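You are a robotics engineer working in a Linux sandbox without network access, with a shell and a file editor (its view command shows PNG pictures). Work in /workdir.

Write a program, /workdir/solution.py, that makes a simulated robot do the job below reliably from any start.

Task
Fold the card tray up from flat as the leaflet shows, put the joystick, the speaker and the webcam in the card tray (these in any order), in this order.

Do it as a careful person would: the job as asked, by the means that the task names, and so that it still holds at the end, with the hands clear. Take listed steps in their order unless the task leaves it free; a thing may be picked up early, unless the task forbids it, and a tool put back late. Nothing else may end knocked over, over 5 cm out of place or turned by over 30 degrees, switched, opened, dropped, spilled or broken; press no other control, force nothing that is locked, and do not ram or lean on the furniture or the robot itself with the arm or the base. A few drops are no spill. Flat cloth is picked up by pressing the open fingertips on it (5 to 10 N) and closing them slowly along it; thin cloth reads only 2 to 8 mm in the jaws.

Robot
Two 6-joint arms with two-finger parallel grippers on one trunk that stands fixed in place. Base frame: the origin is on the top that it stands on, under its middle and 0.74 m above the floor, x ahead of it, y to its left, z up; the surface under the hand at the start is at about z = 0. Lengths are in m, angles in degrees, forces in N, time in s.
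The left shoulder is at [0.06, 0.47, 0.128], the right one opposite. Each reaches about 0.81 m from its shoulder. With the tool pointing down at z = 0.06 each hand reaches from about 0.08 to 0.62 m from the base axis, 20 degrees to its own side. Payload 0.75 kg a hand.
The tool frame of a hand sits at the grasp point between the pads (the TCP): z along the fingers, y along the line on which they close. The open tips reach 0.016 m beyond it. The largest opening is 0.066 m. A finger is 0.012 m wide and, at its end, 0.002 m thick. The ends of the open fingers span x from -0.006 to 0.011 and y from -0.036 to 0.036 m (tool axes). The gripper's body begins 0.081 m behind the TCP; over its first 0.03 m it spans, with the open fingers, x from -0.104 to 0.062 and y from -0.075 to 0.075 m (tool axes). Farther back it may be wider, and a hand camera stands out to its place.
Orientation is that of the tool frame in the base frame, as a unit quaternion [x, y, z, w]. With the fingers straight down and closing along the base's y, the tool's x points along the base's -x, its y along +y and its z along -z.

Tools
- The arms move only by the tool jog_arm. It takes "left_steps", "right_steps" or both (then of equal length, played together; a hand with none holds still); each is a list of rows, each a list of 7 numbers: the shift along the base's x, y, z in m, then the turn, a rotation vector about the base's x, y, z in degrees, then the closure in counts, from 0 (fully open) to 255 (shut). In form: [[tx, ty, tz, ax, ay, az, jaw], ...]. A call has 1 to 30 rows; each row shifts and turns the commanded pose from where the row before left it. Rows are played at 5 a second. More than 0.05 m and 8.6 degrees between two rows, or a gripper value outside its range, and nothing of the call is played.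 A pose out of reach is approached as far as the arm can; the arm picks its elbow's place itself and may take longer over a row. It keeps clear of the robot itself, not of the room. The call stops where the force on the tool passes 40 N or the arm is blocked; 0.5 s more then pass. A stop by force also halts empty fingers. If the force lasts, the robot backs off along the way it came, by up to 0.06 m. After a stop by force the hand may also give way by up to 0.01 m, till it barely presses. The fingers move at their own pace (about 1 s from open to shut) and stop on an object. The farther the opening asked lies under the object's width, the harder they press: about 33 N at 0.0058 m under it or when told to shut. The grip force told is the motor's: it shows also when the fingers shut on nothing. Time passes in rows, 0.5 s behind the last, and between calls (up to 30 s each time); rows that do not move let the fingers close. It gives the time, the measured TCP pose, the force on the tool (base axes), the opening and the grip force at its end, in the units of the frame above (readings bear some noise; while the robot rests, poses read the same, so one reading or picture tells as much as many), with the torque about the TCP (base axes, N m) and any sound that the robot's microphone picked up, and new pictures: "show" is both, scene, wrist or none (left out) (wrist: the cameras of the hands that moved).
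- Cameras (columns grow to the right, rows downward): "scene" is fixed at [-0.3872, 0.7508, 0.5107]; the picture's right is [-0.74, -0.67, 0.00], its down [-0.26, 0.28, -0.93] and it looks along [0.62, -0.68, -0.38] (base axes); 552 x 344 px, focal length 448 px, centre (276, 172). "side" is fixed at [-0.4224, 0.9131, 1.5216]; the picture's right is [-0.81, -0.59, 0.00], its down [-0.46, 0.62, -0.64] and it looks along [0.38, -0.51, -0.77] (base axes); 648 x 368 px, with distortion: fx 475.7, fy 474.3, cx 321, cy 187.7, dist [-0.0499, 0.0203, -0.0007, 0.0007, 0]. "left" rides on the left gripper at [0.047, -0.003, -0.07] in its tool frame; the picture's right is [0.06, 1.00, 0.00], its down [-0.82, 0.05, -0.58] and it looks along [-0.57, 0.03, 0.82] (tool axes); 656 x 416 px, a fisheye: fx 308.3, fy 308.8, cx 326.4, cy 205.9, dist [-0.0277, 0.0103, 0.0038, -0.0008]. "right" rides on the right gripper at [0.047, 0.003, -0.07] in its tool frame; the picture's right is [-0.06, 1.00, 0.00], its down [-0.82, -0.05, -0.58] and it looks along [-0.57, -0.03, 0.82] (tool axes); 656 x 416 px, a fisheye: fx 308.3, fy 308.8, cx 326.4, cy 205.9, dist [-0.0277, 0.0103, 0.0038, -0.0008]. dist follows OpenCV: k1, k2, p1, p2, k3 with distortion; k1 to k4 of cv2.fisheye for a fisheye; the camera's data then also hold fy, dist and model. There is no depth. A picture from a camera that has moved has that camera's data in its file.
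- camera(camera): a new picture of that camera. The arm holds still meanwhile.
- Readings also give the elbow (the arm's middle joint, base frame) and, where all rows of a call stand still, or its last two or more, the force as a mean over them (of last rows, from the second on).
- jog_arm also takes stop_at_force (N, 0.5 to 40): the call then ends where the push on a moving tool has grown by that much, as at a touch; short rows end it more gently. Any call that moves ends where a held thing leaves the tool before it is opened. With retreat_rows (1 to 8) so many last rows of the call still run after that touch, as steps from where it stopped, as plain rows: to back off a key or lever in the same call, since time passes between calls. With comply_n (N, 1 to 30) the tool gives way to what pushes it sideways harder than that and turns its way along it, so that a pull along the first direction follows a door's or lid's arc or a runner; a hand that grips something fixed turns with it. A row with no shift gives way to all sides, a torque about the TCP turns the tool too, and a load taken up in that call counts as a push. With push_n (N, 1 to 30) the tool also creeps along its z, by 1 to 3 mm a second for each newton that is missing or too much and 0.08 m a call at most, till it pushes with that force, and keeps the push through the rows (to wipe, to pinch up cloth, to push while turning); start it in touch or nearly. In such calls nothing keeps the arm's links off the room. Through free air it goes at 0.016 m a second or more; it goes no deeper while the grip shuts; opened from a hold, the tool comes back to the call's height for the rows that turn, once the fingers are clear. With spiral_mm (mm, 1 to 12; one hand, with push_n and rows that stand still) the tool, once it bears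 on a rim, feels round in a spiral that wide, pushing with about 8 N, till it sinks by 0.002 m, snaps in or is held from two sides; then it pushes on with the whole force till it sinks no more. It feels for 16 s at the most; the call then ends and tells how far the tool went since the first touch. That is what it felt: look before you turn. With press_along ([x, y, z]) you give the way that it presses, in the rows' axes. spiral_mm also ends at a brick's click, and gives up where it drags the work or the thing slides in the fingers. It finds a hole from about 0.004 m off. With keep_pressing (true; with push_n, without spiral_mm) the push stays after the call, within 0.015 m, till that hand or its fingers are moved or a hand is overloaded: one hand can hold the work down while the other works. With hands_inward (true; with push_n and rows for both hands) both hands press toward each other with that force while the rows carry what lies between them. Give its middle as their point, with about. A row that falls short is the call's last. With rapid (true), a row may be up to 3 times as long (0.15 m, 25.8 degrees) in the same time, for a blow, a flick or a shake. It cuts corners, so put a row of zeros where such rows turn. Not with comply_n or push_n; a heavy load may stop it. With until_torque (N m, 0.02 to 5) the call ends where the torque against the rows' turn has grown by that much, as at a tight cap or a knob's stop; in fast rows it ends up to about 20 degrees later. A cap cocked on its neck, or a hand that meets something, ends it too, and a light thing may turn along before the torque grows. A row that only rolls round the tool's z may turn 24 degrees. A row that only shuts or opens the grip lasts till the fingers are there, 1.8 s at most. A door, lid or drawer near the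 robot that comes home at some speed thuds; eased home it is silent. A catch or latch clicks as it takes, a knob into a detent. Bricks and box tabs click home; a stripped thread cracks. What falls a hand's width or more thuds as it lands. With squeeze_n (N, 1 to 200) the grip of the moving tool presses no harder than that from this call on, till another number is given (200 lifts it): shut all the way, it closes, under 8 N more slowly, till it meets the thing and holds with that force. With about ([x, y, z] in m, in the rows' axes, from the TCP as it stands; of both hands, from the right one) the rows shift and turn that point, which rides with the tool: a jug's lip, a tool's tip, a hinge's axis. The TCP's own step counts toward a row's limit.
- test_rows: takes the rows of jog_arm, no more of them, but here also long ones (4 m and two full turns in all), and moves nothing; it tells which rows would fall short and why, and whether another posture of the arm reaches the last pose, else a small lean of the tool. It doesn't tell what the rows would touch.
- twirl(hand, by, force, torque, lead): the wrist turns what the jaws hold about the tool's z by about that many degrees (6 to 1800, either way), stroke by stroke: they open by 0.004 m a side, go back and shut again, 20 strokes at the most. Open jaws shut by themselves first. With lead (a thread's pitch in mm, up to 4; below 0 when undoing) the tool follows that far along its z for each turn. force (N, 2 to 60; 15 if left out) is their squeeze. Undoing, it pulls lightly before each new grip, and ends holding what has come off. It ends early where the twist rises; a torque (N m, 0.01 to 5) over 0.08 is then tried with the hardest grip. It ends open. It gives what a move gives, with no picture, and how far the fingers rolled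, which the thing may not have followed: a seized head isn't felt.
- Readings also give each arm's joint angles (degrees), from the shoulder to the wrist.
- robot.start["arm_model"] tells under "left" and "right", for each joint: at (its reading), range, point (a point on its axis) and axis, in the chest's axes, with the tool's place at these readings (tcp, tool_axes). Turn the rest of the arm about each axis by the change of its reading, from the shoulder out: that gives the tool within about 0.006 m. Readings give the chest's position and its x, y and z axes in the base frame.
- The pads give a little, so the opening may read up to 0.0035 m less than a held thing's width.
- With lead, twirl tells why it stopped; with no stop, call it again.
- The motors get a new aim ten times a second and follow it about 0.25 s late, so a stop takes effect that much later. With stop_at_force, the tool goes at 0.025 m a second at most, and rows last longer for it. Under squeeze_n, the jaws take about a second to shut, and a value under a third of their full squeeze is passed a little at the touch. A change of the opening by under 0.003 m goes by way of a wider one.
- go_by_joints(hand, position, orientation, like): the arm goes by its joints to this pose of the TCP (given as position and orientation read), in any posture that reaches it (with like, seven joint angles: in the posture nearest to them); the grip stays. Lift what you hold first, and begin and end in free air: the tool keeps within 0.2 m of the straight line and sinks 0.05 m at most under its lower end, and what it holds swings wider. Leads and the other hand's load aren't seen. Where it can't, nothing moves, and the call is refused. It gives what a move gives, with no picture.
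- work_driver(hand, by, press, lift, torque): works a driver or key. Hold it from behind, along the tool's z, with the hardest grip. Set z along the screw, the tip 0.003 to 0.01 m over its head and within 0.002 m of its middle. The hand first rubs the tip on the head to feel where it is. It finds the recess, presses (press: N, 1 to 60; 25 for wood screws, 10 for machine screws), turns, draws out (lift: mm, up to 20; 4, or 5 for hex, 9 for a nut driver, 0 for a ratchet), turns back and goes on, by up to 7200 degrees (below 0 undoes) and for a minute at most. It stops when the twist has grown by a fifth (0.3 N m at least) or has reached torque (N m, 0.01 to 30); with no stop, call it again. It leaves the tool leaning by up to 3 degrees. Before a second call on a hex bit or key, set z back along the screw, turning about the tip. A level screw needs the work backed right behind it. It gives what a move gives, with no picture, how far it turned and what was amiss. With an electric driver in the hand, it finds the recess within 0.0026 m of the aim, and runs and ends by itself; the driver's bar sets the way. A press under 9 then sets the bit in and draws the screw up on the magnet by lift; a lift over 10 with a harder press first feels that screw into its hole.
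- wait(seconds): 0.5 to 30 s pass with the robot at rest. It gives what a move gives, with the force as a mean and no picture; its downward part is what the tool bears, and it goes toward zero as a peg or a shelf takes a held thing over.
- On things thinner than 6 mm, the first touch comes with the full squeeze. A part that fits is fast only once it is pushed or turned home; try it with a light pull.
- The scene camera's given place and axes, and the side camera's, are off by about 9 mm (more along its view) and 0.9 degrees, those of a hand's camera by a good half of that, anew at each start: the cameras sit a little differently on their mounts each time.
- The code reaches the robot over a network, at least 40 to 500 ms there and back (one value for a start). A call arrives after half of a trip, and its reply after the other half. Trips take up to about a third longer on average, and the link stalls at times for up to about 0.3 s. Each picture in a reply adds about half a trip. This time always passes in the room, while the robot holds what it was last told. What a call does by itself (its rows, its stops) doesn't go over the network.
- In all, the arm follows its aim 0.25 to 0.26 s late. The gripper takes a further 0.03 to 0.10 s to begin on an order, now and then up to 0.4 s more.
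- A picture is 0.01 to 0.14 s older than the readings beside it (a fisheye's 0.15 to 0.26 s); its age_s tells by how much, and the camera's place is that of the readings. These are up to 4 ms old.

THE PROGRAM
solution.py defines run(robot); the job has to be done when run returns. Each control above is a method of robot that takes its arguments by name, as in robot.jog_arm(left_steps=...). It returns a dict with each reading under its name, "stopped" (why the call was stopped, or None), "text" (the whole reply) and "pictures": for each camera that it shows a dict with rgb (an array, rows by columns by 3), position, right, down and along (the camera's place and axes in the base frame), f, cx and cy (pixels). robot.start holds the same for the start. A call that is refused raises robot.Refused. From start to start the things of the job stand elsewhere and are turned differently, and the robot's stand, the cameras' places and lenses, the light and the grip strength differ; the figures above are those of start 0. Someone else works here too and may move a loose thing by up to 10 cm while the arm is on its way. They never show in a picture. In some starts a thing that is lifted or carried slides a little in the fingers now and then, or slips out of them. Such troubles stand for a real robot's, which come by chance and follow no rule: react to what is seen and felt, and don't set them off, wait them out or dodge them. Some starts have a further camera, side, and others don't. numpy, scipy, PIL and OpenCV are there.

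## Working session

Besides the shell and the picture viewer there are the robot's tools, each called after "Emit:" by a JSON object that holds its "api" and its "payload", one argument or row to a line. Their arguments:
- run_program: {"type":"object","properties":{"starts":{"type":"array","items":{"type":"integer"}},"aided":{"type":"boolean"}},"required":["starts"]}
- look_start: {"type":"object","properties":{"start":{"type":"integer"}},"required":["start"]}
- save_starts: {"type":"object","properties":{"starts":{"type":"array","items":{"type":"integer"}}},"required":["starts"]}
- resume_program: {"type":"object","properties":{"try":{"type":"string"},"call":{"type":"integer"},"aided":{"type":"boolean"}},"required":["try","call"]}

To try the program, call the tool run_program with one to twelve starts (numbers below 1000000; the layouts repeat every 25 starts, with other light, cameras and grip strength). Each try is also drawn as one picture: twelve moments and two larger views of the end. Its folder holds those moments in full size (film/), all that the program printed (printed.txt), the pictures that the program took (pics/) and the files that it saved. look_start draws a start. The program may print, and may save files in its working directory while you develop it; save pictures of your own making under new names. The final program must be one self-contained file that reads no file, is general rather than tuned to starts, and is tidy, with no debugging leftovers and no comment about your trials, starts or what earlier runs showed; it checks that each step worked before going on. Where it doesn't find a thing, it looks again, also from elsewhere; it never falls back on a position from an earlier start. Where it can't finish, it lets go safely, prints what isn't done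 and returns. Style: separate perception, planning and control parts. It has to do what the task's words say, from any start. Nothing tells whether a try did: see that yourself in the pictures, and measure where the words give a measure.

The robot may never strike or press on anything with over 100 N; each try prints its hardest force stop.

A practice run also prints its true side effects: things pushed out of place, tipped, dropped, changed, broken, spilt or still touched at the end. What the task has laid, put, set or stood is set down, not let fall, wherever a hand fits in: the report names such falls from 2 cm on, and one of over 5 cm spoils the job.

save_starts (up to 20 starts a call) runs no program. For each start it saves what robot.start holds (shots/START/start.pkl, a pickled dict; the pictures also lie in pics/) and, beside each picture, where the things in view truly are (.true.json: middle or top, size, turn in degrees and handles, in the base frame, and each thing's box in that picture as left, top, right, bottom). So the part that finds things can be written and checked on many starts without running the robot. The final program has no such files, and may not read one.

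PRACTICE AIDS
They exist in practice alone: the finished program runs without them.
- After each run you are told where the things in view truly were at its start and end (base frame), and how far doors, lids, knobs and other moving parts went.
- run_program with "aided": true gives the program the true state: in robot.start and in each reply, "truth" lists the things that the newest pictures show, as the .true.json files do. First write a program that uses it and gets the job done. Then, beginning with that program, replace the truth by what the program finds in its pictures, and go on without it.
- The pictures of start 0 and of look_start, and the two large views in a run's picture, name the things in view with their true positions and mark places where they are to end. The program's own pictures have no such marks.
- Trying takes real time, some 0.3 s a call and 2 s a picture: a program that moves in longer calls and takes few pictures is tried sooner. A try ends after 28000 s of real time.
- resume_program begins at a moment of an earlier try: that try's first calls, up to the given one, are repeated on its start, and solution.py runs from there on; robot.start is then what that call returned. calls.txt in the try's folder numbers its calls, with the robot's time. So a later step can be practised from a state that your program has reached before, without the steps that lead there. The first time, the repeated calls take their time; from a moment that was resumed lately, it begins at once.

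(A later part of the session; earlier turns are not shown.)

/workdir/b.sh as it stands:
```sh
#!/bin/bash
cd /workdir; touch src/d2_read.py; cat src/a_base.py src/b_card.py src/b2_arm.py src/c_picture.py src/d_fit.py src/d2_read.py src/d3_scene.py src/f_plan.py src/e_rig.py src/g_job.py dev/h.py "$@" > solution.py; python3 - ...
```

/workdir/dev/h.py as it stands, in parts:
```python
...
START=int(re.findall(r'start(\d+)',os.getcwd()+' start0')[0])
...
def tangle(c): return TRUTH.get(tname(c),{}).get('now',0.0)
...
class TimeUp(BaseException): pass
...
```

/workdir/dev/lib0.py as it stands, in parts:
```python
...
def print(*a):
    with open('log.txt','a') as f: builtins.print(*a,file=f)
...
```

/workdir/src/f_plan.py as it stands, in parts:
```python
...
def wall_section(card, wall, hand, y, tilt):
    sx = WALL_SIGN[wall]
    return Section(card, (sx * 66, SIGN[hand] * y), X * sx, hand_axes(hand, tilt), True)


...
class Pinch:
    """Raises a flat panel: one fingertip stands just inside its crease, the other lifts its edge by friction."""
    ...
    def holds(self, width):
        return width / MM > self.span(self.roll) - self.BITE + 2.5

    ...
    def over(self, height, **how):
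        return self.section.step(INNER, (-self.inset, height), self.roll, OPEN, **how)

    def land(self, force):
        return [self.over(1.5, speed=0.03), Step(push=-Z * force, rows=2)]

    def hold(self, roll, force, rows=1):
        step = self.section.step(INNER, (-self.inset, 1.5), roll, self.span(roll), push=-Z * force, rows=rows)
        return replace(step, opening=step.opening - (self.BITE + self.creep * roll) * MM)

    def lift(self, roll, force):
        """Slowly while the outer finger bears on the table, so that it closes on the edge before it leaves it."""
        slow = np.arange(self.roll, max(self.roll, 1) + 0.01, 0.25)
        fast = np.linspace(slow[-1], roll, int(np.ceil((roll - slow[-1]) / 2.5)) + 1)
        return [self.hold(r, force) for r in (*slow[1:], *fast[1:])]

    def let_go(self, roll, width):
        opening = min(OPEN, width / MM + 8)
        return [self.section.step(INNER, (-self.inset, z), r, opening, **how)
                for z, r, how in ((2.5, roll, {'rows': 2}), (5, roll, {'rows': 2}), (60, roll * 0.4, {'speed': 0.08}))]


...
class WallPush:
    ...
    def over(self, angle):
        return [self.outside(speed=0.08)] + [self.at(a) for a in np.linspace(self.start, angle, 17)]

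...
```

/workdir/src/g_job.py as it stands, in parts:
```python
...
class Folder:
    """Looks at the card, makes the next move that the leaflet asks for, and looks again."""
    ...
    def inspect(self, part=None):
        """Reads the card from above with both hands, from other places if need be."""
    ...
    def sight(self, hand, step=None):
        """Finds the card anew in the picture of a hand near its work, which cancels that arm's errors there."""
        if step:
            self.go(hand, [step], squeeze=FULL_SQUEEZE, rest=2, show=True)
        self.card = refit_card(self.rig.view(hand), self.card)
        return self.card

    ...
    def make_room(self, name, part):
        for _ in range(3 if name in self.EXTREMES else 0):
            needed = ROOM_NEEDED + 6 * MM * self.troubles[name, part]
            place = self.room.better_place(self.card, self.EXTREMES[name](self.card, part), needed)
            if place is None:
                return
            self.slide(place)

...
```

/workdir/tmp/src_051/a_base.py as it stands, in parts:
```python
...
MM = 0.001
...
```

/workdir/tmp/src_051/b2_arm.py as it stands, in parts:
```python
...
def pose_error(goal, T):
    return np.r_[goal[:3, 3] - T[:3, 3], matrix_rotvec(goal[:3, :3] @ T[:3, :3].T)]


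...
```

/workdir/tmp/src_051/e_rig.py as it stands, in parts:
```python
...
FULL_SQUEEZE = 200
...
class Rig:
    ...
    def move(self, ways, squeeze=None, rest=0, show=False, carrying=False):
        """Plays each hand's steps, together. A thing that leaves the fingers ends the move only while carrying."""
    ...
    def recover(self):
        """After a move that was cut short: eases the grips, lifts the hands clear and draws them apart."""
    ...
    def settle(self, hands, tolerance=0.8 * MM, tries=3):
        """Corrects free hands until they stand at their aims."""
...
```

```bash
cd /workdir; cat src/e_rig.py; cat dev/y8.py dev/y2.py dev/y1.py dev/y5.py; cat tmp/w1.py
```

```text
# ---------------------------------------------------------------------------
# Control: moving soft arms to true poses
# ---------------------------------------------------------------------------

# How far each joint lags behind its command (radians): a fixed part, and a part per metre of the hand's lever.
JOINT_FRICTION = np.radians([[0.32, 0.03, 0.44, 0.15, 0.09, 0.35], [0, 1.43, 0, 0, 0, 0]])
JOINT_SAG = np.radians([[0, 0.3, 0, 0, 0, 0], [0, 2.9, 2.0, 0, 5.5, 0]])
JOINT_STIFFNESS = np.array([115, 290, 250, 30, 50, 15.0])            # N m per radian
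ROW_TIME = 0.2
FULL_SQUEEZE = 200
MOST_TIME = 3000


class Arm:
    def __init__(self, hand, start):
        self.hand = hand
        self.shoulder = np.array(start['arm_model'][hand]['point'][1]) + start['chest position']
        self.offsets = np.zeros(6)
        self.read(start)
        self.told_mount = inverse(self.read_pose) @ Picture(start['pictures'][hand]).told_pose
        self.mount = self.told_mount
        self.gains = None
        self.command = self.read_pose
        self.aim = self.tool
        self.opening = FULL_OPENING
        self.push = np.zeros(3)
        self.heading = np.zeros(6)
        self.trim = np.zeros(6)

    def read(self, reply):
        hand = self.hand
        self.read_pose = pose(Rotation.from_quat(reply[f'{hand}_orientation']).as_matrix(), reply[f'{hand}_position'])
        q = np.radians(reply[f'{hand}_joint angles'])[[0, 1, 3, 4, 5, 6]]
        q[[0, 3, 5]] *= -SIGN[hand]
        try:
            self.joints = solve_joints(self.shoulder, self.read_pose, q)
        except Failure:
            self.joints = q
        self.width = reply[f'{hand}_grip_width']
        self.grip = reply[f'{hand}_grasp_force']
        self.wrench = np.r_[reply[f'{hand}_ft_force'], reply[f'{hand}_ft_torque']]

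    @property
    def tool(self):
        return forward(self.shoulder, self.joints + self.offsets)[0]

    def camera_at(self, joints):
        return forward(self.shoulder, joints + self.offsets)[0] @ self.mount

    def lag(self, q, wrench, heading):
        """How far the joints stay behind their command by sag, by a load on the world and by friction."""
        T, J = forward(self.shoulder, q)
        levers = J[2] + np.cross(J[3:].T, -0.12 * T[:3, 2])[:, 2]
        sag = JOINT_SAG[0] + JOINT_SAG[1] * levers
        friction = JOINT_FRICTION[0] + JOINT_FRICTION[1] * np.abs(levers)
        return sag + J.T @ wrench / JOINT_STIFFNESS + friction * heading

    def learn_trim(self):
        """In free air, notes what the joints lag beyond what was foreseen."""
        lag = solve_joints(self.shoulder, self.command, self.joints) - self.joints
        self.trim = lag - self.lag(self.joints, np.zeros(6), self.heading)

    def commands_for(self, steps):
        """Poses and closures that lead through the steps, each ahead of its aim by sag, friction and load."""
        commands = []
        q = solve_joints(self.shoulder, self.aim, self.joints + self.offsets)
        for step in steps:
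            start, goal = self.aim, self.aim if step.pose is None else step.pose
            push = np.zeros(3) if step.push is None else step.push
            self.opening = self.opening if step.opening is None else step.opening
            way = pose_error(goal, start)
            pace = min(1.0, step.speed / 0.12)
            count = max(step.rows, int(np.ceil(np.linalg.norm(way[:3]) / (step.speed * ROW_TIME) - 1e-6)),
                        int(np.ceil(np.degrees(np.linalg.norm(way[3:])) / (2 + 4.5 * pace) - 1e-6)))
            for share in np.arange(1, count + 1) / count:
                aim = moved(start, way * share)
                q, before = solve_joints(self.shoulder, aim, q), q
                self.heading = np.clip(self.heading + (q - before) / np.radians(0.03), -1, 1)
                force = self.push + (push - self.push) * share
                lead = self.lag(q, np.r_[force, np.cross(aim[:3, :3] @ TIP, force)], self.heading) + self.trim
                commands.append((forward(self.shoulder, q - self.offsets + lead)[0], self.closure))
            self.aim, self.push = goal, push
        return commands

    def row_to(self, command, closure):
        """The row toward a commanded pose, as far as one row may go."""
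        way = pose_error(command, self.command)
        way /= max(1, np.linalg.norm(way[:3]) / 0.049, np.degrees(np.linalg.norm(way[3:])) / 8.5)
        self.command = moved(self.command, way)
        return np.r_[way[:3], np.degrees(way[3:])].tolist() + [closure]

    @property
    def closure(self):
        return int(round(255 * (1 - self.opening / FULL_OPENING)))


class Rig:
    """The robot, moved by true tool poses."""

    def __init__(self, robot):
        self.robot = robot
        self.arms = {hand: Arm(hand, robot.start) for hand in HANDS}
        self.reply = robot.start
        self.adrift = set()
        self.clicks = 0
        self.deadline = robot.start['time'] + MOST_TIME

    def take(self, reply):
        self.reply = reply
        self.clicks += sum(line.count('click') for line in reply['text'].splitlines() if line.startswith('heard'))
        for arm in self.arms.values():
            arm.read(reply)
        return reply

    def anchor(self, hand, goal):
        """Goes by the joints, which leaves the commanded pose known."""
        arm = self.arms[hand]
        before = arm.joints
        self.take(self.robot.go_by_joints(hand=hand, position=goal[:3, 3].tolist(),
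                                          orientation=Rotation.from_matrix(goal[:3, :3]).as_quat().tolist()))
        arm.command, arm.aim, arm.heading = goal, arm.tool, np.sign(arm.joints - before)
        arm.push, arm.trim = np.zeros(3), np.zeros(6)
        self.adrift.discard(hand)

    def anchor_adrift(self):
        """Anchors the hands whose commanded pose a stop has left unknown. They must be in free air."""
        for hand in sorted(self.adrift):
            with suppress(self.robot.Refused):
                self.anchor(hand, moved(self.arms[hand].read_pose, np.r_[0, 0, 0.02, 0, 0, 0]))

    def move(self, ways, squeeze=None, rest=0, show=False, carrying=False):
        """Plays each hand's steps, together. A thing that leaves the fingers ends the move only while carrying."""
        if self.reply['time'] > self.deadline:
            raise GiveUp('it takes too long')
        try:
            commands = {hand: self.arms[hand].commands_for(steps) for hand, steps in ways.items()}
            count = max(map(len, commands.values())) + rest
            for own in commands.values():
                own += own[-1:] * (count - len(own))
            idle = {hand: [(arm.command, arm.closure)] * count for hand, arm in self.arms.items() if hand not in ways}
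            played = 0
            while played < count:
                stop = self.play({hand: own[played:played + 30] for hand, own in commands.items()},
                                 None if played else squeeze, show and played + 30 >= count)
                if stop and (carrying or 'left the tool' not in stop):
                    raise Failure(stop)
                commands.update(idle if stop else {})
                played += int(re.search(r'row (\d+)', stop).group(1)) if stop else 30
        except Failure:
            for arm in self.arms.values():
                arm.aim, arm.push = arm.tool, np.zeros(3)
            raise

    def play(self, commands, squeeze, show):
        """One call of rows. Returns why it was cut short, if it was."""
        before = {hand: self.arms[hand].command for hand in commands}
        call = {f'{hand}_steps': [self.arms[hand].row_to(*command) for command in own]
                for hand, own in commands.items()}
        call.update({'squeeze_n': squeeze} if squeeze else {}, **({'show': 'wrist'} if show else {}))
        try:
            reply = self.take(self.robot.jog_arm(**call))
        except self.robot.Refused as refusal:
            for hand, command in before.items():
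                self.arms[hand].command = command
            return f'a move was refused: {refusal}'
        stop = reply['stopped'] or next((line for line in reply['text'].splitlines() if 'out of reach' in line), None)
        for arm in self.arms.values() if stop else ():
            arm.command = arm.read_pose
            self.adrift.add(arm.hand)
        return stop

    def can_reach(self, hand, steps):
        """Whether a hand could go through some steps without falling short or meeting the robot."""
        arm = self.arms[hand]
        try:
            commands = [command for command, _ in copy.copy(arm).commands_for(steps)]
            stops = [commands[k] for k in np.unique(np.linspace(0, len(commands) - 1, 30).astype(int))]
            ways = [pose_error(goal, start) for start, goal in zip([arm.command] + stops, stops)]
            rows = [np.r_[way[:3], np.degrees(way[3:])].tolist() + [arm.closure] for way in ways]
            return 'short by' not in self.robot.test_rows(**{f'{hand}_steps': rows})['text']
        except (Failure, self.robot.Refused):
            return False

    def recover(self):
        """After a move that was cut short: eases the grips, lifts the hands clear and draws them apart."""
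        for hand, arm in self.arms.items():
            arm.aim, arm.trim = arm.tool, np.zeros(6)
            up = rise(arm.aim)
            aside = Step(moved(up.pose, np.r_[0, SIGN[hand] * 0.03, 0, 0, 0, 0]))
            for steps in ([Step(opening=min(FULL_OPENING, arm.width + 0.015), rows=3), up], [aside]):
                with suppress(Failure):
                    self.move({hand: steps}, squeeze=FULL_SQUEEZE)
        self.adrift.update(HANDS)
        self.anchor_adrift()

    def wait(self, seconds):
        self.take(self.robot.wait(seconds=seconds))

    def settle(self, hands, tolerance=0.8 * MM, tries=3):
        """Corrects free hands until they stand at their aims."""
        for _ in range(tries):
            ways = {}
            for hand in hands:
                arm = self.arms[hand]
                arm.learn_trim()
                error = pose_error(arm.aim, arm.tool)
                if np.linalg.norm(error[:3]) > tolerance or np.linalg.norm(error[3:]) > tolerance / 0.1:
                    ways[hand] = [Step(arm.aim)]
                    arm.aim = arm.tool
            if not ways:
                return
            self.move(ways, rest=1)

    def view(self, hand):
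        """The picture that came with the last move, or else a new one."""
        if hand not in self.reply.get('pictures', {}):
            self.reply = {**self.reply, 'pictures': self.robot.camera(camera=hand)['pictures']}
        arm, data = self.arms[hand], self.reply['pictures'][hand]
        if arm.gains is None:
            arm.gains = Picture(data).table_gains()
        return View(Picture(data, arm.gains), arm.camera_at(arm.joints), hand, arm.joints, arm.width)

def fold(s):
    s.inspect()
    for name,part in (('raise_wall','back'),('raise_flap','right'),('raise_flap','left'),('raise_wall','front')):
        for k in range(4):
            try:
                s.make_room(name,part); getattr(s,name)(part,k)
            except Failure as t: print('trouble:',t); s.rig.recover()
            s.inspect(part)
            if (s.card.angle(part)>WALL_RAISED if name=='raise_wall' else Flap(s.card,part).edge[1]>EDGE_RAISED): break
    raise TimeUp()
Folder.fold=fold
LIMIT[0]=1400
Folder.MOST_TRIES=5; Packer.MOST_TRIES=7
_pk=Packer.pack
def pk(s): print("folded %.0f"%s.rig.reply["time"],s.folder.latched); _pk(s); print("packed %.0f"%s.rig.reply["time"])
Packer.pack=pk
run=guarded(run)
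def estate(card): return '(%.0f %.0f y%.0f) '%tuple(card.place*[1e3,1e3,57.3])+' '.join('%s=%.0f'%(SHORT[k],card.angle(k)) for k in CREASES if abs(card.angle(k))>2.5)
def mismatch(card): return ' '.join('!%s%.0f'%(SHORT[k],card.angle(k)) for k in CREASES if tname(k) in FRESH and abs(card.angle(k)-tangle(k))>7)
_cal=calibrate
def calibrate(arms,sightings,place):
    r=_cal(arms,sightings,place); print('misfit %.2f'%r[2],len(sightings)); return r
def logged(name):
    f=getattr(Folder,name)
    def g(s,*a,**k):
        if name!='inspect': print('%.0f'%s.rig.reply['time'],name,*[x*[1e3,1e3,57.3] if isinstance(x,np.ndarray) else x for x in a],'call',NCALL[0],'v%d'%(NPIC[0]+1))
        r=f(s,*a,**k)
        if name=='inspect': print('    ->',s.card.place*[1e3,1e3,57.3],tstate() if TRUTH else estate(s.card),mismatch(s.card))
        return r
    setattr(Folder,name,g)
for n in 'inspect slide raise_wall fold_wall fold_ears raise_flap stand_flap crease_flap tuck_flap seat_flap'.split(): logged(n)
NCALL=[0]; _t2=Rig.take
def t2(s,r): NCALL[0]+=1; return _t2(s,r)
Rig.take=t2
_go=Folder.go
def go(s,hand,steps,**how):
    _go(s,hand,steps,**how); a=s.rig.arms[hand]; e=pose_error(a.tool,a.aim)
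    with open('moves.txt','a') as f: builtins.print(NCALL[0],'%.0f'%s.rig.reply['time'],hand[0],len(steps),'e',(e[:3]*1e3).round(),'F',a.wrench[:3].round(),'w%.1f g%.0f'%(a.width*1e3,a.grip),tstate(),file=f)
Folder.go=go
def pstate(): return ' '.join('%s(%.0f %.0f %.0f y%.0f t%.0f)'%(n[:2],*np.array(t['centre'])*1e3,t['yaw'],t['tilt']) for n in('joystick','speaker','webcam') for t in [TRUTH.get(n)] if t)
_pg=Packer.go
def pg(s,steps,**how):
    _pg(s,steps,**how); a=s.arm; e=pose_error(a.tool,a.aim)
    with open('moves.txt','a') as f: builtins.print(NCALL[0],'%.0f'%s.rig.reply['time'],'P',len(steps),'v%d'%NPIC[0],(apply(a.tool,TIP)*1e3).round(),'e',(e[:3]*1e3).round(),'F',a.wrench[:3].round(),'w%.1f g%.0f'%(a.width*1e3,a.grip),pstate(),file=f)
Packer.go=pg
_mp=Packer.move_part
def mp(s,parts,spot):
    print('%.0f'%s.rig.reply['time'],'move_part',*['%s%s%.2f'%(n[:2],(p.centre*1e3).round(),p.likeness) for n,p in parts.items()],'to',(spot*1e3).round(),'call',NCALL[0],'v%d'%(NPIC[0]+1)); _mp(s,parts,spot); print('    -> []',pstate())
Packer.move_part=mp

_cg=Packer.choose_grip
def cg(s,*a):
    t=s.rig.reply['time']; g=_cg(s,*a); print('  grip yaw %.0f tilt %.0f'%(np.degrees(g.yaw),g.tilt),a[0].look.name,(a[0].centre*1e3).round()); return g
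Packer.choose_grip=cg
import glob,re,sys
for d in sorted(sum((glob.glob('/workdir/runs/'+a+'*') for a in sys.argv[1:]),[])):
    L=open(d+'/log.txt').read().split('\n'); M=[l for l in open(d+'/moves.txt')]
    ev=[(i,l) for i,l in enumerate(L) if ' call ' in l]
    for (i,l),(j,l2) in zip(ev,ev[1:]+[(0,' call 999')]):
        if 'raise_wall' not in l: continue
        a,b=(int(re.search(r'call (\d+)',x).group(1)) for x in (l,l2)); w=l.split()[2]
        res=re.search(r' %s[=~](-?\d+)'%w[0],next(x for x in L[i:] if x.startswith('    ->')))
        rows=[m for m in M if a<int(m.split()[0])<=b]
        def f(m):
            e,F=(re.sub(r'[ .]+',',',x.strip()).strip(',') for x in re.findall(r'\[([^]]*)\]',m)[:2]); return 'e%s F%s %s'%(e,F,re.search(r'w[\d.]+ g\d+',m).group(0))
        print(d.split('start')[1],w[0],l.split()[3],'=>%2s'%(res.group(1) if res else 0),'|',f(rows[0]).split(' w')[0],'|',f(rows[1]),'|',f(rows[2]).split(' ',2)[2],'|',*[re.search(r'w[\d.]+',m).group(0) for m in rows[4:8:3]])
```

```bash
cd /workdir; python3 tmp/w1.py 052 051 048; cat dev/h.py
```

```text
107 b 0 => 0 | e-2,1,-2 F2,-1,18 | e-1,2,-2 F6,-6,10 w65.8 g6 | w58.4 g0 | w58.3 w46.5
107 b 1 =>18 | e2,3,-1 F-1,1,19 | e3,3,-1 F6,-4,8 w58.4 g6 | w58.0 g6 | w61.1 w51.9
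107 f 0 =>20 | e-1,0,0 F1,-7,18 | e-3,0,0 F-1,-1,20 w63.7 g5 | w62.0 g6 | w60.9 w53.5
119 b 0 =>15 | e-0,1,-0 F-0,2,20 | e1,1,-0 F3,-6,10 w63.6 g8 | w63.6 g8 | w59.9 w50.8
119 f 0 =>18 | e0,-0,1 F-0,5,22 | e0,-0,1 F-3,-8,20 w63.5 g9 | w63.6 g8 | w61.5 w51.2
122 b 0 => 5 | e-0,1,-0 F-1,-3,22 | e1,1,-0 F5,-6,12 w62.9 g8 | w63.0 g8 | w61.3 w48.6
122 b 1 =>21 | e0,-0,0 F0,-0,21 | e4,0,-0 F5,-4,11 w57.0 g6 | w56.8 g5 | w63.8 w50.7
122 f 0 =>21 | e-1,0,2 F2,6,22 | e-4,1,1 F-3,-8,18 w60.4 g8 | w59.7 g7 | w61.2 w56.9
124 b 0 =>15 | e1,1,1 F1,-2,23 | e1,1,1 F4,-4,13 w61.8 g8 | w61.9 g8 | w63.0 w51.4
124 f 0 => 0 | e-2,-2,0 F-0,3,20 | e-4,-2,0 F-1,7,21 w62.8 g5 | w53.8 g0 |
124 f 1 => 0 | e1,0,1 F-0,8,21 | e-3,0,0 F-1,6,19 w62.5 g5 | w51.5 g0 |
124 f 2 =>17 | e0,-0,-0 F-1,-8,19 | e0,-0,-1 F-2,-11,17 w58.2 g8 | w58.1 g8 | w59.9 w52.6
102 b 0 => 0 | e-0,1,-1 F2,-1,20 | e0,1,-1 F4,-4,11 w62.8 g7 | w62.9 g6 | w62.6 w48.5
102 b 1 =>13 | e0,-0,-0 F2,-2,20 | e2,1,-0 F7,-6,10 w58.7 g8 | w58.5 g8 | w60.2 w48.2
102 f 0 =>21 | e-2,-2,0 F3,6,21 | e-3,-1,0 F-3,-7,17 w61.1 g6 | w61.1 g6 | w62.2 w54.2
106 b 0 =>14 | e-1,0,0 F-0,-2,20 | e1,0,0 F5,-5,10 w64.3 g4 | w64.1 g7 | w62.3 w51.4
106 f 0 => 0 | e-0,-1,1 F-0,3,22 | e-2,-1,1 F-3,-9,19 w64.7 g5 | w54.3 g0 |
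106 f 1 => 0 | e-0,-2,2 F1,1,20 | e-6,-1,1 F-3,-10,20 w59.2 g4 | w53.6 g0 |
106 f 2 =>18 | e0,-0,1 F-1,4,22 | e-1,-1,1 F-3,-9,18 w59.0 g5 | w58.5 g5 | w58.2 w52.6
108 b 0 => 0 | e-0,1,-0 F-0,-3,20 | e2,0,-0 F5,-5,8 w62.9 g7 | w54.3 g0 |
108 b 1 => 0 | e-0,1,1 F-2,-2,22 | e3,2,0 F7,-6,9 w53.9 g5 | w53.6 g4 |
108 b 2 =>13 | e-1,0,-0 F2,-3,20 | e-0,1,-0 F6,-6,8 w58.6 g6 | w58.2 g6 | w59.3 w50.7
108 f 0 =>20 | e1,-0,0 F2,7,21 | e0,-0,0 F-2,-8,18 w64.4 g5 | w64.2 g5 | w64.6 w55.3
110 b 0 => 0 | e0,1,-0 F5,-5,24 | e1,1,-0 F4,-6,11 w63.0 g7 | w56.6 g0 |
110 b 1 => 0 | e1,2,1 F-3,2,18 | e4,3,0 F6,-7,9 w52.6 g2 | w52.7 g2 |
110 b 2 => 0 | e-0,1,-0 F3,-4,18 | e-0,1,-1 F4,-7,8 w58.6 g6 | w53.4 g0 | w51.7 w42.5
110 b 3 => 0 | e-0,0,2 F-1,-2,22 | e5,0,1 F5,-5,8 w53.9 g2 | w52.5 g0 |
110 b 4 => 4 | e1,1,-0 F-2,-1,21 | e3,1,-0 F8,-7,10 w61.9 g5 | w61.8 g5 | w60.2 w47.9
113 b 0 => 0 | e1,1,-1 F3,-4,15 | e1,1,-0 F5,-5,10 w61.7 g7 | w54.3 g0 |
113 b 1 => 5 | e1,0,-0 F-3,0,25 | e3,1,0 F7,-7,10 w58.3 g7 | w58.5 g6 | w62.0 w47.8
113 b 2 =>17 | e-1,-1,-1 F4,-3,23 | e-1,-1,-0 F5,-5,12 w58.2 g4 | w57.9 g7 | w56.1 w48.1
113 f 0 =>19 | e-2,-0,-0 F1,-2,18 | e-0,-1,-0 F-0,7,21 w61.3 g6 | w61.2 g7 | w59.4 w52.6
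117 b 0 => 0 | e0,2,-2 F-1,1,17 | e-0,2,-2 F3,-2,7 w62.2 g5 | w55.2 g1 |
117 b 1 => 9 | e0,1,-2 F-1,-1,20 | e2,2,-2 F6,-4,9 w59.6 g9 | w58.8 g8 | w60.9 w48.8
117 f 0 =>20 | e-3,-2,-2 F-1,-5,16 | e-2,-2,-2 F-1,-4,17 w61.1 g8 | w61.3 g9 | w60.6 w51.8
106 b 0 =>16 | e-1,-0,-0 F2,-2,20 | e-0,0,-0 F3,-5,14 w63.1 g7 | w62.6 g7 | w60.7 w50.2
106 f 0 =>18 | e1,-1,1 F-2,-3,21 | e-1,-1,1 F-1,4,21 w64.3 g5 | w62.8 g7 | w58.9 w55.1
108 b 0 =>14 | e1,0,-1 F2,-2,18 | e0,1,-0 F5,-6,9 w61.1 g9 | w60.3 g6 | w59.3 w48.3
108 f 0 =>19 | e0,0,-0 F0,1,18 | e0,0,-0 F-1,4,18 w61.5 g4 | w61.3 g6 | w62.0 w51.7
110 b 0 => 0 | e-0,0,0 F3,-4,24 | e0,1,-0 F4,-6,11 w62.3 g7 | w53.5 g0 |
110 b 1 => 3 | e-1,0,-0 F2,-1,18 | e-0,1,-0 F5,-8,9 w59.4 g7 | w59.6 g8 | w57.7 w44.2
110 b 2 =>15 | e-2,3,1 F-2,2,24 | e2,3,0 F4,-5,11 w59.3 g6 | w59.1 g5 | w57.1 w46.5
110 f 0 => 0 | e1,-1,2 F-3,-10,19 | e-0,-1,2 F-2,-11,18 w62.0 g8 | w62.0 g7 | w57.5
110 f 1 => 0 | e-2,-0,2 F0,9,22 | e-1,-0,2 F-2,-12,19 w57.5 g8 | w51.3 g0 |
110 f 2 => 0 | e-3,0,2 F1,-0,20 | e-3,0,2 F-1,-9,18 w59.1 g7 | w59.2 g7 | w59.4 w47.8
110 f 3 => 0 | e-3,0,2 F-1,1,20 | e-2,1,2 F-2,-12,18 w56.9 g10 | w50.5 g0 |
113 b 0 => 0 | e0,-0,-0 F3,-4,18 | e-0,1,-0 F5,-7,9 w61.2 g7 | w53.6 g0 |
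113 b 1 => 0 | e0,1,-0 F3,-5,19 | e0,1,-0 F3,-3,11 w58.1 g7 | w53.1 g0 | w57.0 w42.6
113 b 2 => 0 | e1,0,-0 F-0,-2,20 | e1,0,0 F6,-7,9 w60.3 g6 | w56.4 g0 | w52.3 w40.2
113 b 3 => 0 | e1,1,-0 F-1,2,22 | e-3,1,-0 F1,-3,13 w52.5 g2 | w51.7 g0 |
113 f 0 =>18 | e0,-1,-1 F-1,-2,20 | e0,-0,-1 F-0,1,18 w61.6 g5 | w61.5 g4 | w59.8 w54.1
122 b 0 => 0 | e-1,0,-0 F1,1,22 | e-0,1,0 F3,-3,12 w62.1 g4 | w55.3 g0 |
122 b 1 => 0 | e-0,-1,0 F2,0,17 | e-0,-1,0 F5,-7,10 w58.1 g6 | w50.7 g0 |
122 b 2 => 0 | e-0,1,0 F0,-3,21 | e3,2,0 F8,-6,11 w59.7 g5 | w59.2 g5 | w63.1 w45.5
122 b 3 => 0 | e-2,-0,-0 F3,-5,20 | e-1,0,0 F3,-6,9 w61.6 g4 | w53.0 g1 |
122 f 0 => 0 | e-0,-0,0 F2,-6,19 | e-3,-0,0 F-2,2,21 w60.7 g6 | w60.6 g6 | w61.7
122 f 1 => 0 | e1,-1,0 F-0,1,20 | e0,-1,0 F-1,0,20 w59.4 g8 | w59.5 g8 | w60.0
122 f 2 => 0 | e2,-1,1 F2,-0,22 | e-3,-0,1 F-2,-1,20 w58.6 g6 | w58.4 g5 |
122 f 3 => 0 | e-0,-2,1 F-2,-11,21 | e0,-1,0 F-1,-12,18 w59.4 g9 | w55.6 g0 |
124 b 0 => 0 | e-1,-1,0 F3,-5,18 | e-1,-0,0 F4,-5,9 w62.6 g8 | w53.2 g0 |
124 b 1 =>15 | e-0,2,0 F3,-4,19 | e-0,2,0 F4,-6,10 w58.8 g8 | w58.8 g8 | w58.2 w48.0
124 f 0 =>15 | e-0,-1,-0 F1,9,22 | e-0,-1,-0 F-2,-6,19 w60.8 g8 | w60.7 g8 | w61.6 w53.8

import os,pickle,builtins,time,traceback
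np.set_printoptions(precision=1,suppress=True,linewidth=200)
import re
START=int(re.findall(r'start(\d+)',os.getcwd()+' start0')[0])
def print(*a):
    with open('log.txt','a') as f: builtins.print(*a,file=f)
TRUTH={}; FRESH=set(); NPIC=[0]
SHORT={c:''.join(w[0] for w in c.split()) for c in CREASES}
def _note(rep):
    t=rep.get('truth')
    if t:
        if isinstance(t,dict): t=t.get('things',t)
        FRESH.clear()
        for x in t: TRUTH[x['name']]=x; FRESH.add(x['name'])
def tname(c):
    return 'card tray '+(c+' wall' if c in('front','back') or c.endswith(('outer','inner')) else c.replace('top','wall top') if c.endswith('top') else c+' ear')
def tangle(c): return TRUTH.get(tname(c),{}).get('now',0.0)
def tstate():
    c=TRUTH.get('card tray')
    if not c: return ''
    return '(%.0f %.0f %.0f y%.0f t%.0f) '%(*(np.array(c['centre'])*1e3),c['yaw']+90,c['tilt'])+' '.join('%s%s%.0f'%(SHORT[k],'=' if tname(k) in FRESH else '~',tangle(k)) for k in CREASES if abs(tangle(k))>1.6)
_take=Rig.take
LAST=[{'text':''}]
LIMIT=[1150]
class TimeUp(BaseException): pass
def take(s,rep):
    if rep['time']>LIMIT[0]: raise TimeUp()
    for l in rep.get('text','').split('\n'):
        if any(w in l.lower() for w in('sound','click','thud','heard')) or l.startswith('stopped'): print('  >>',l[:90])
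    LAST[0]=rep; _note(rep); return _take(s,rep)
Rig.take=take
_view=Rig.view
def view(s,hand):
    v=_view(s,hand); NPIC[0]+=1
    pickle.dump(dict(pic=s.reply['pictures'][hand],camera=v.camera,hand=hand,joints=v.joints,opening=v.opening,truth=copy.deepcopy(TRUTH),fresh=set(FRESH),time=s.reply['time'],mount=s.arms[hand].mount,offsets=s.arms[hand].offsets),open('v%03d.pkl'%NPIC[0],'wb'))
    return v
Rig.view=view
def say(rig,tag,*hands):
    o='%.0f %s'%(rig.reply['time'],tag)
    for h in hands:
        a=rig.arms[h]; e=pose_error(a.tool,a.aim); o+=' %s e%s F%s w%.0f g%.0f'%(h[0],(e[:3]*1e3).round().astype(int),a.wrench[:3].round().astype(int),a.width*1e3,a.grip)
    extra=[x for x in rig.reply['text'].split('\n') if not x.startswith(('stopped','left_','right_','time','chest','truth','left joints','right joints','stops so')) and 'picture' not in x]
    print(o.replace('[ ','[').replace('  ',' '),tstate(),*[x[:160] for x in extra])
def guarded(f):
    def run(robot):
        _note(robot.start)
        try: f(robot)
        except BaseException: print(' '.join(l.strip().split(', ',1)[1] for l in traceback.format_exc().split('\n') if 'File' in l),traceback.format_exc().split('\n')[-2][:120],[l[:200] for l in LAST[0]['text'].split('\n') if 'reach' in l],tstate())
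    return run
```

```bash
cd /workdir; cat > dev/y9.py <<'EOF'

TRIALS=[(18,18,7,14,-1.1,0),(18,28,7,14,-1.1,0),(22,34,7,14,-1.1,0),(18,28,7,11.5,-0.8,0),(18,28,7,14,-1.8,0),(18,28,10,14,-1.1,0),(18,28,4.5,14,-1.1,0),(18,28,7,14,-1.1,1),(18,18,4,14,-1.1,1),(18,28,7,14,-0.3,0)]
def fold(s):
    s.inspect(); rig=s.rig; wall='back'; hand='left'
    s.make_room('raise_wall',wall)
    order=list(range(len(TRIALS))); np.random.RandomState(START).shuffle(order)
    for k in order:
        f0,f1,sq,inset,roll,fast=TRIALS[k]
        mk=lambda c: Pinch(wall_section(c,wall,hand,82,3),47.2,inset,roll)
        try:
            p=mk(s.sight(hand,mk(s.card).over(55)))
            rig.move({hand:[p.over(9.5,speed=0.06)]},rest=1); rig.settle([hand],1.2*MM,2)
            a=rig.arms[hand]; o=[]
            def note(): e=pose_error(a.tool,a.aim); o.append('e%.0f,%.0f r%.1f F%.0f,%.0f w%.1f g%.0f'%(e[0]*1e3,e[2]*1e3,np.degrees(e[4]),a.wrench[0],a.wrench[2],a.width*1e3,a.grip))
            rig.move({hand:p.land(f0)}); note()
            rig.move({hand:[p.hold(roll,f1,rows=3)]},squeeze=sq,rest=3); note()
            steps=[p.hold(r,f1) for r in np.linspace(roll,3.5,3)[1:]] if fast else p.lift(3.5,f1)
            rig.move({hand:steps},rest=1,show=True); note()
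            print('T',k,int(p.holds(a.width)),'b%.1f'%tangle('back'),' | '.join(o))
            rig.move({hand:p.let_go(3.5,a.width)},squeeze=FULL_SQUEEZE)
        except Failure as t: print('T',k,'trouble:',t); s.rig.recover(); s.inspect()
    raise TimeUp()
Folder.fold=fold
EOF
./b.sh dev/y1.py dev/y5.py dev/y9.py dev/y2.py
```

```text
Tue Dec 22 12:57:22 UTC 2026
```

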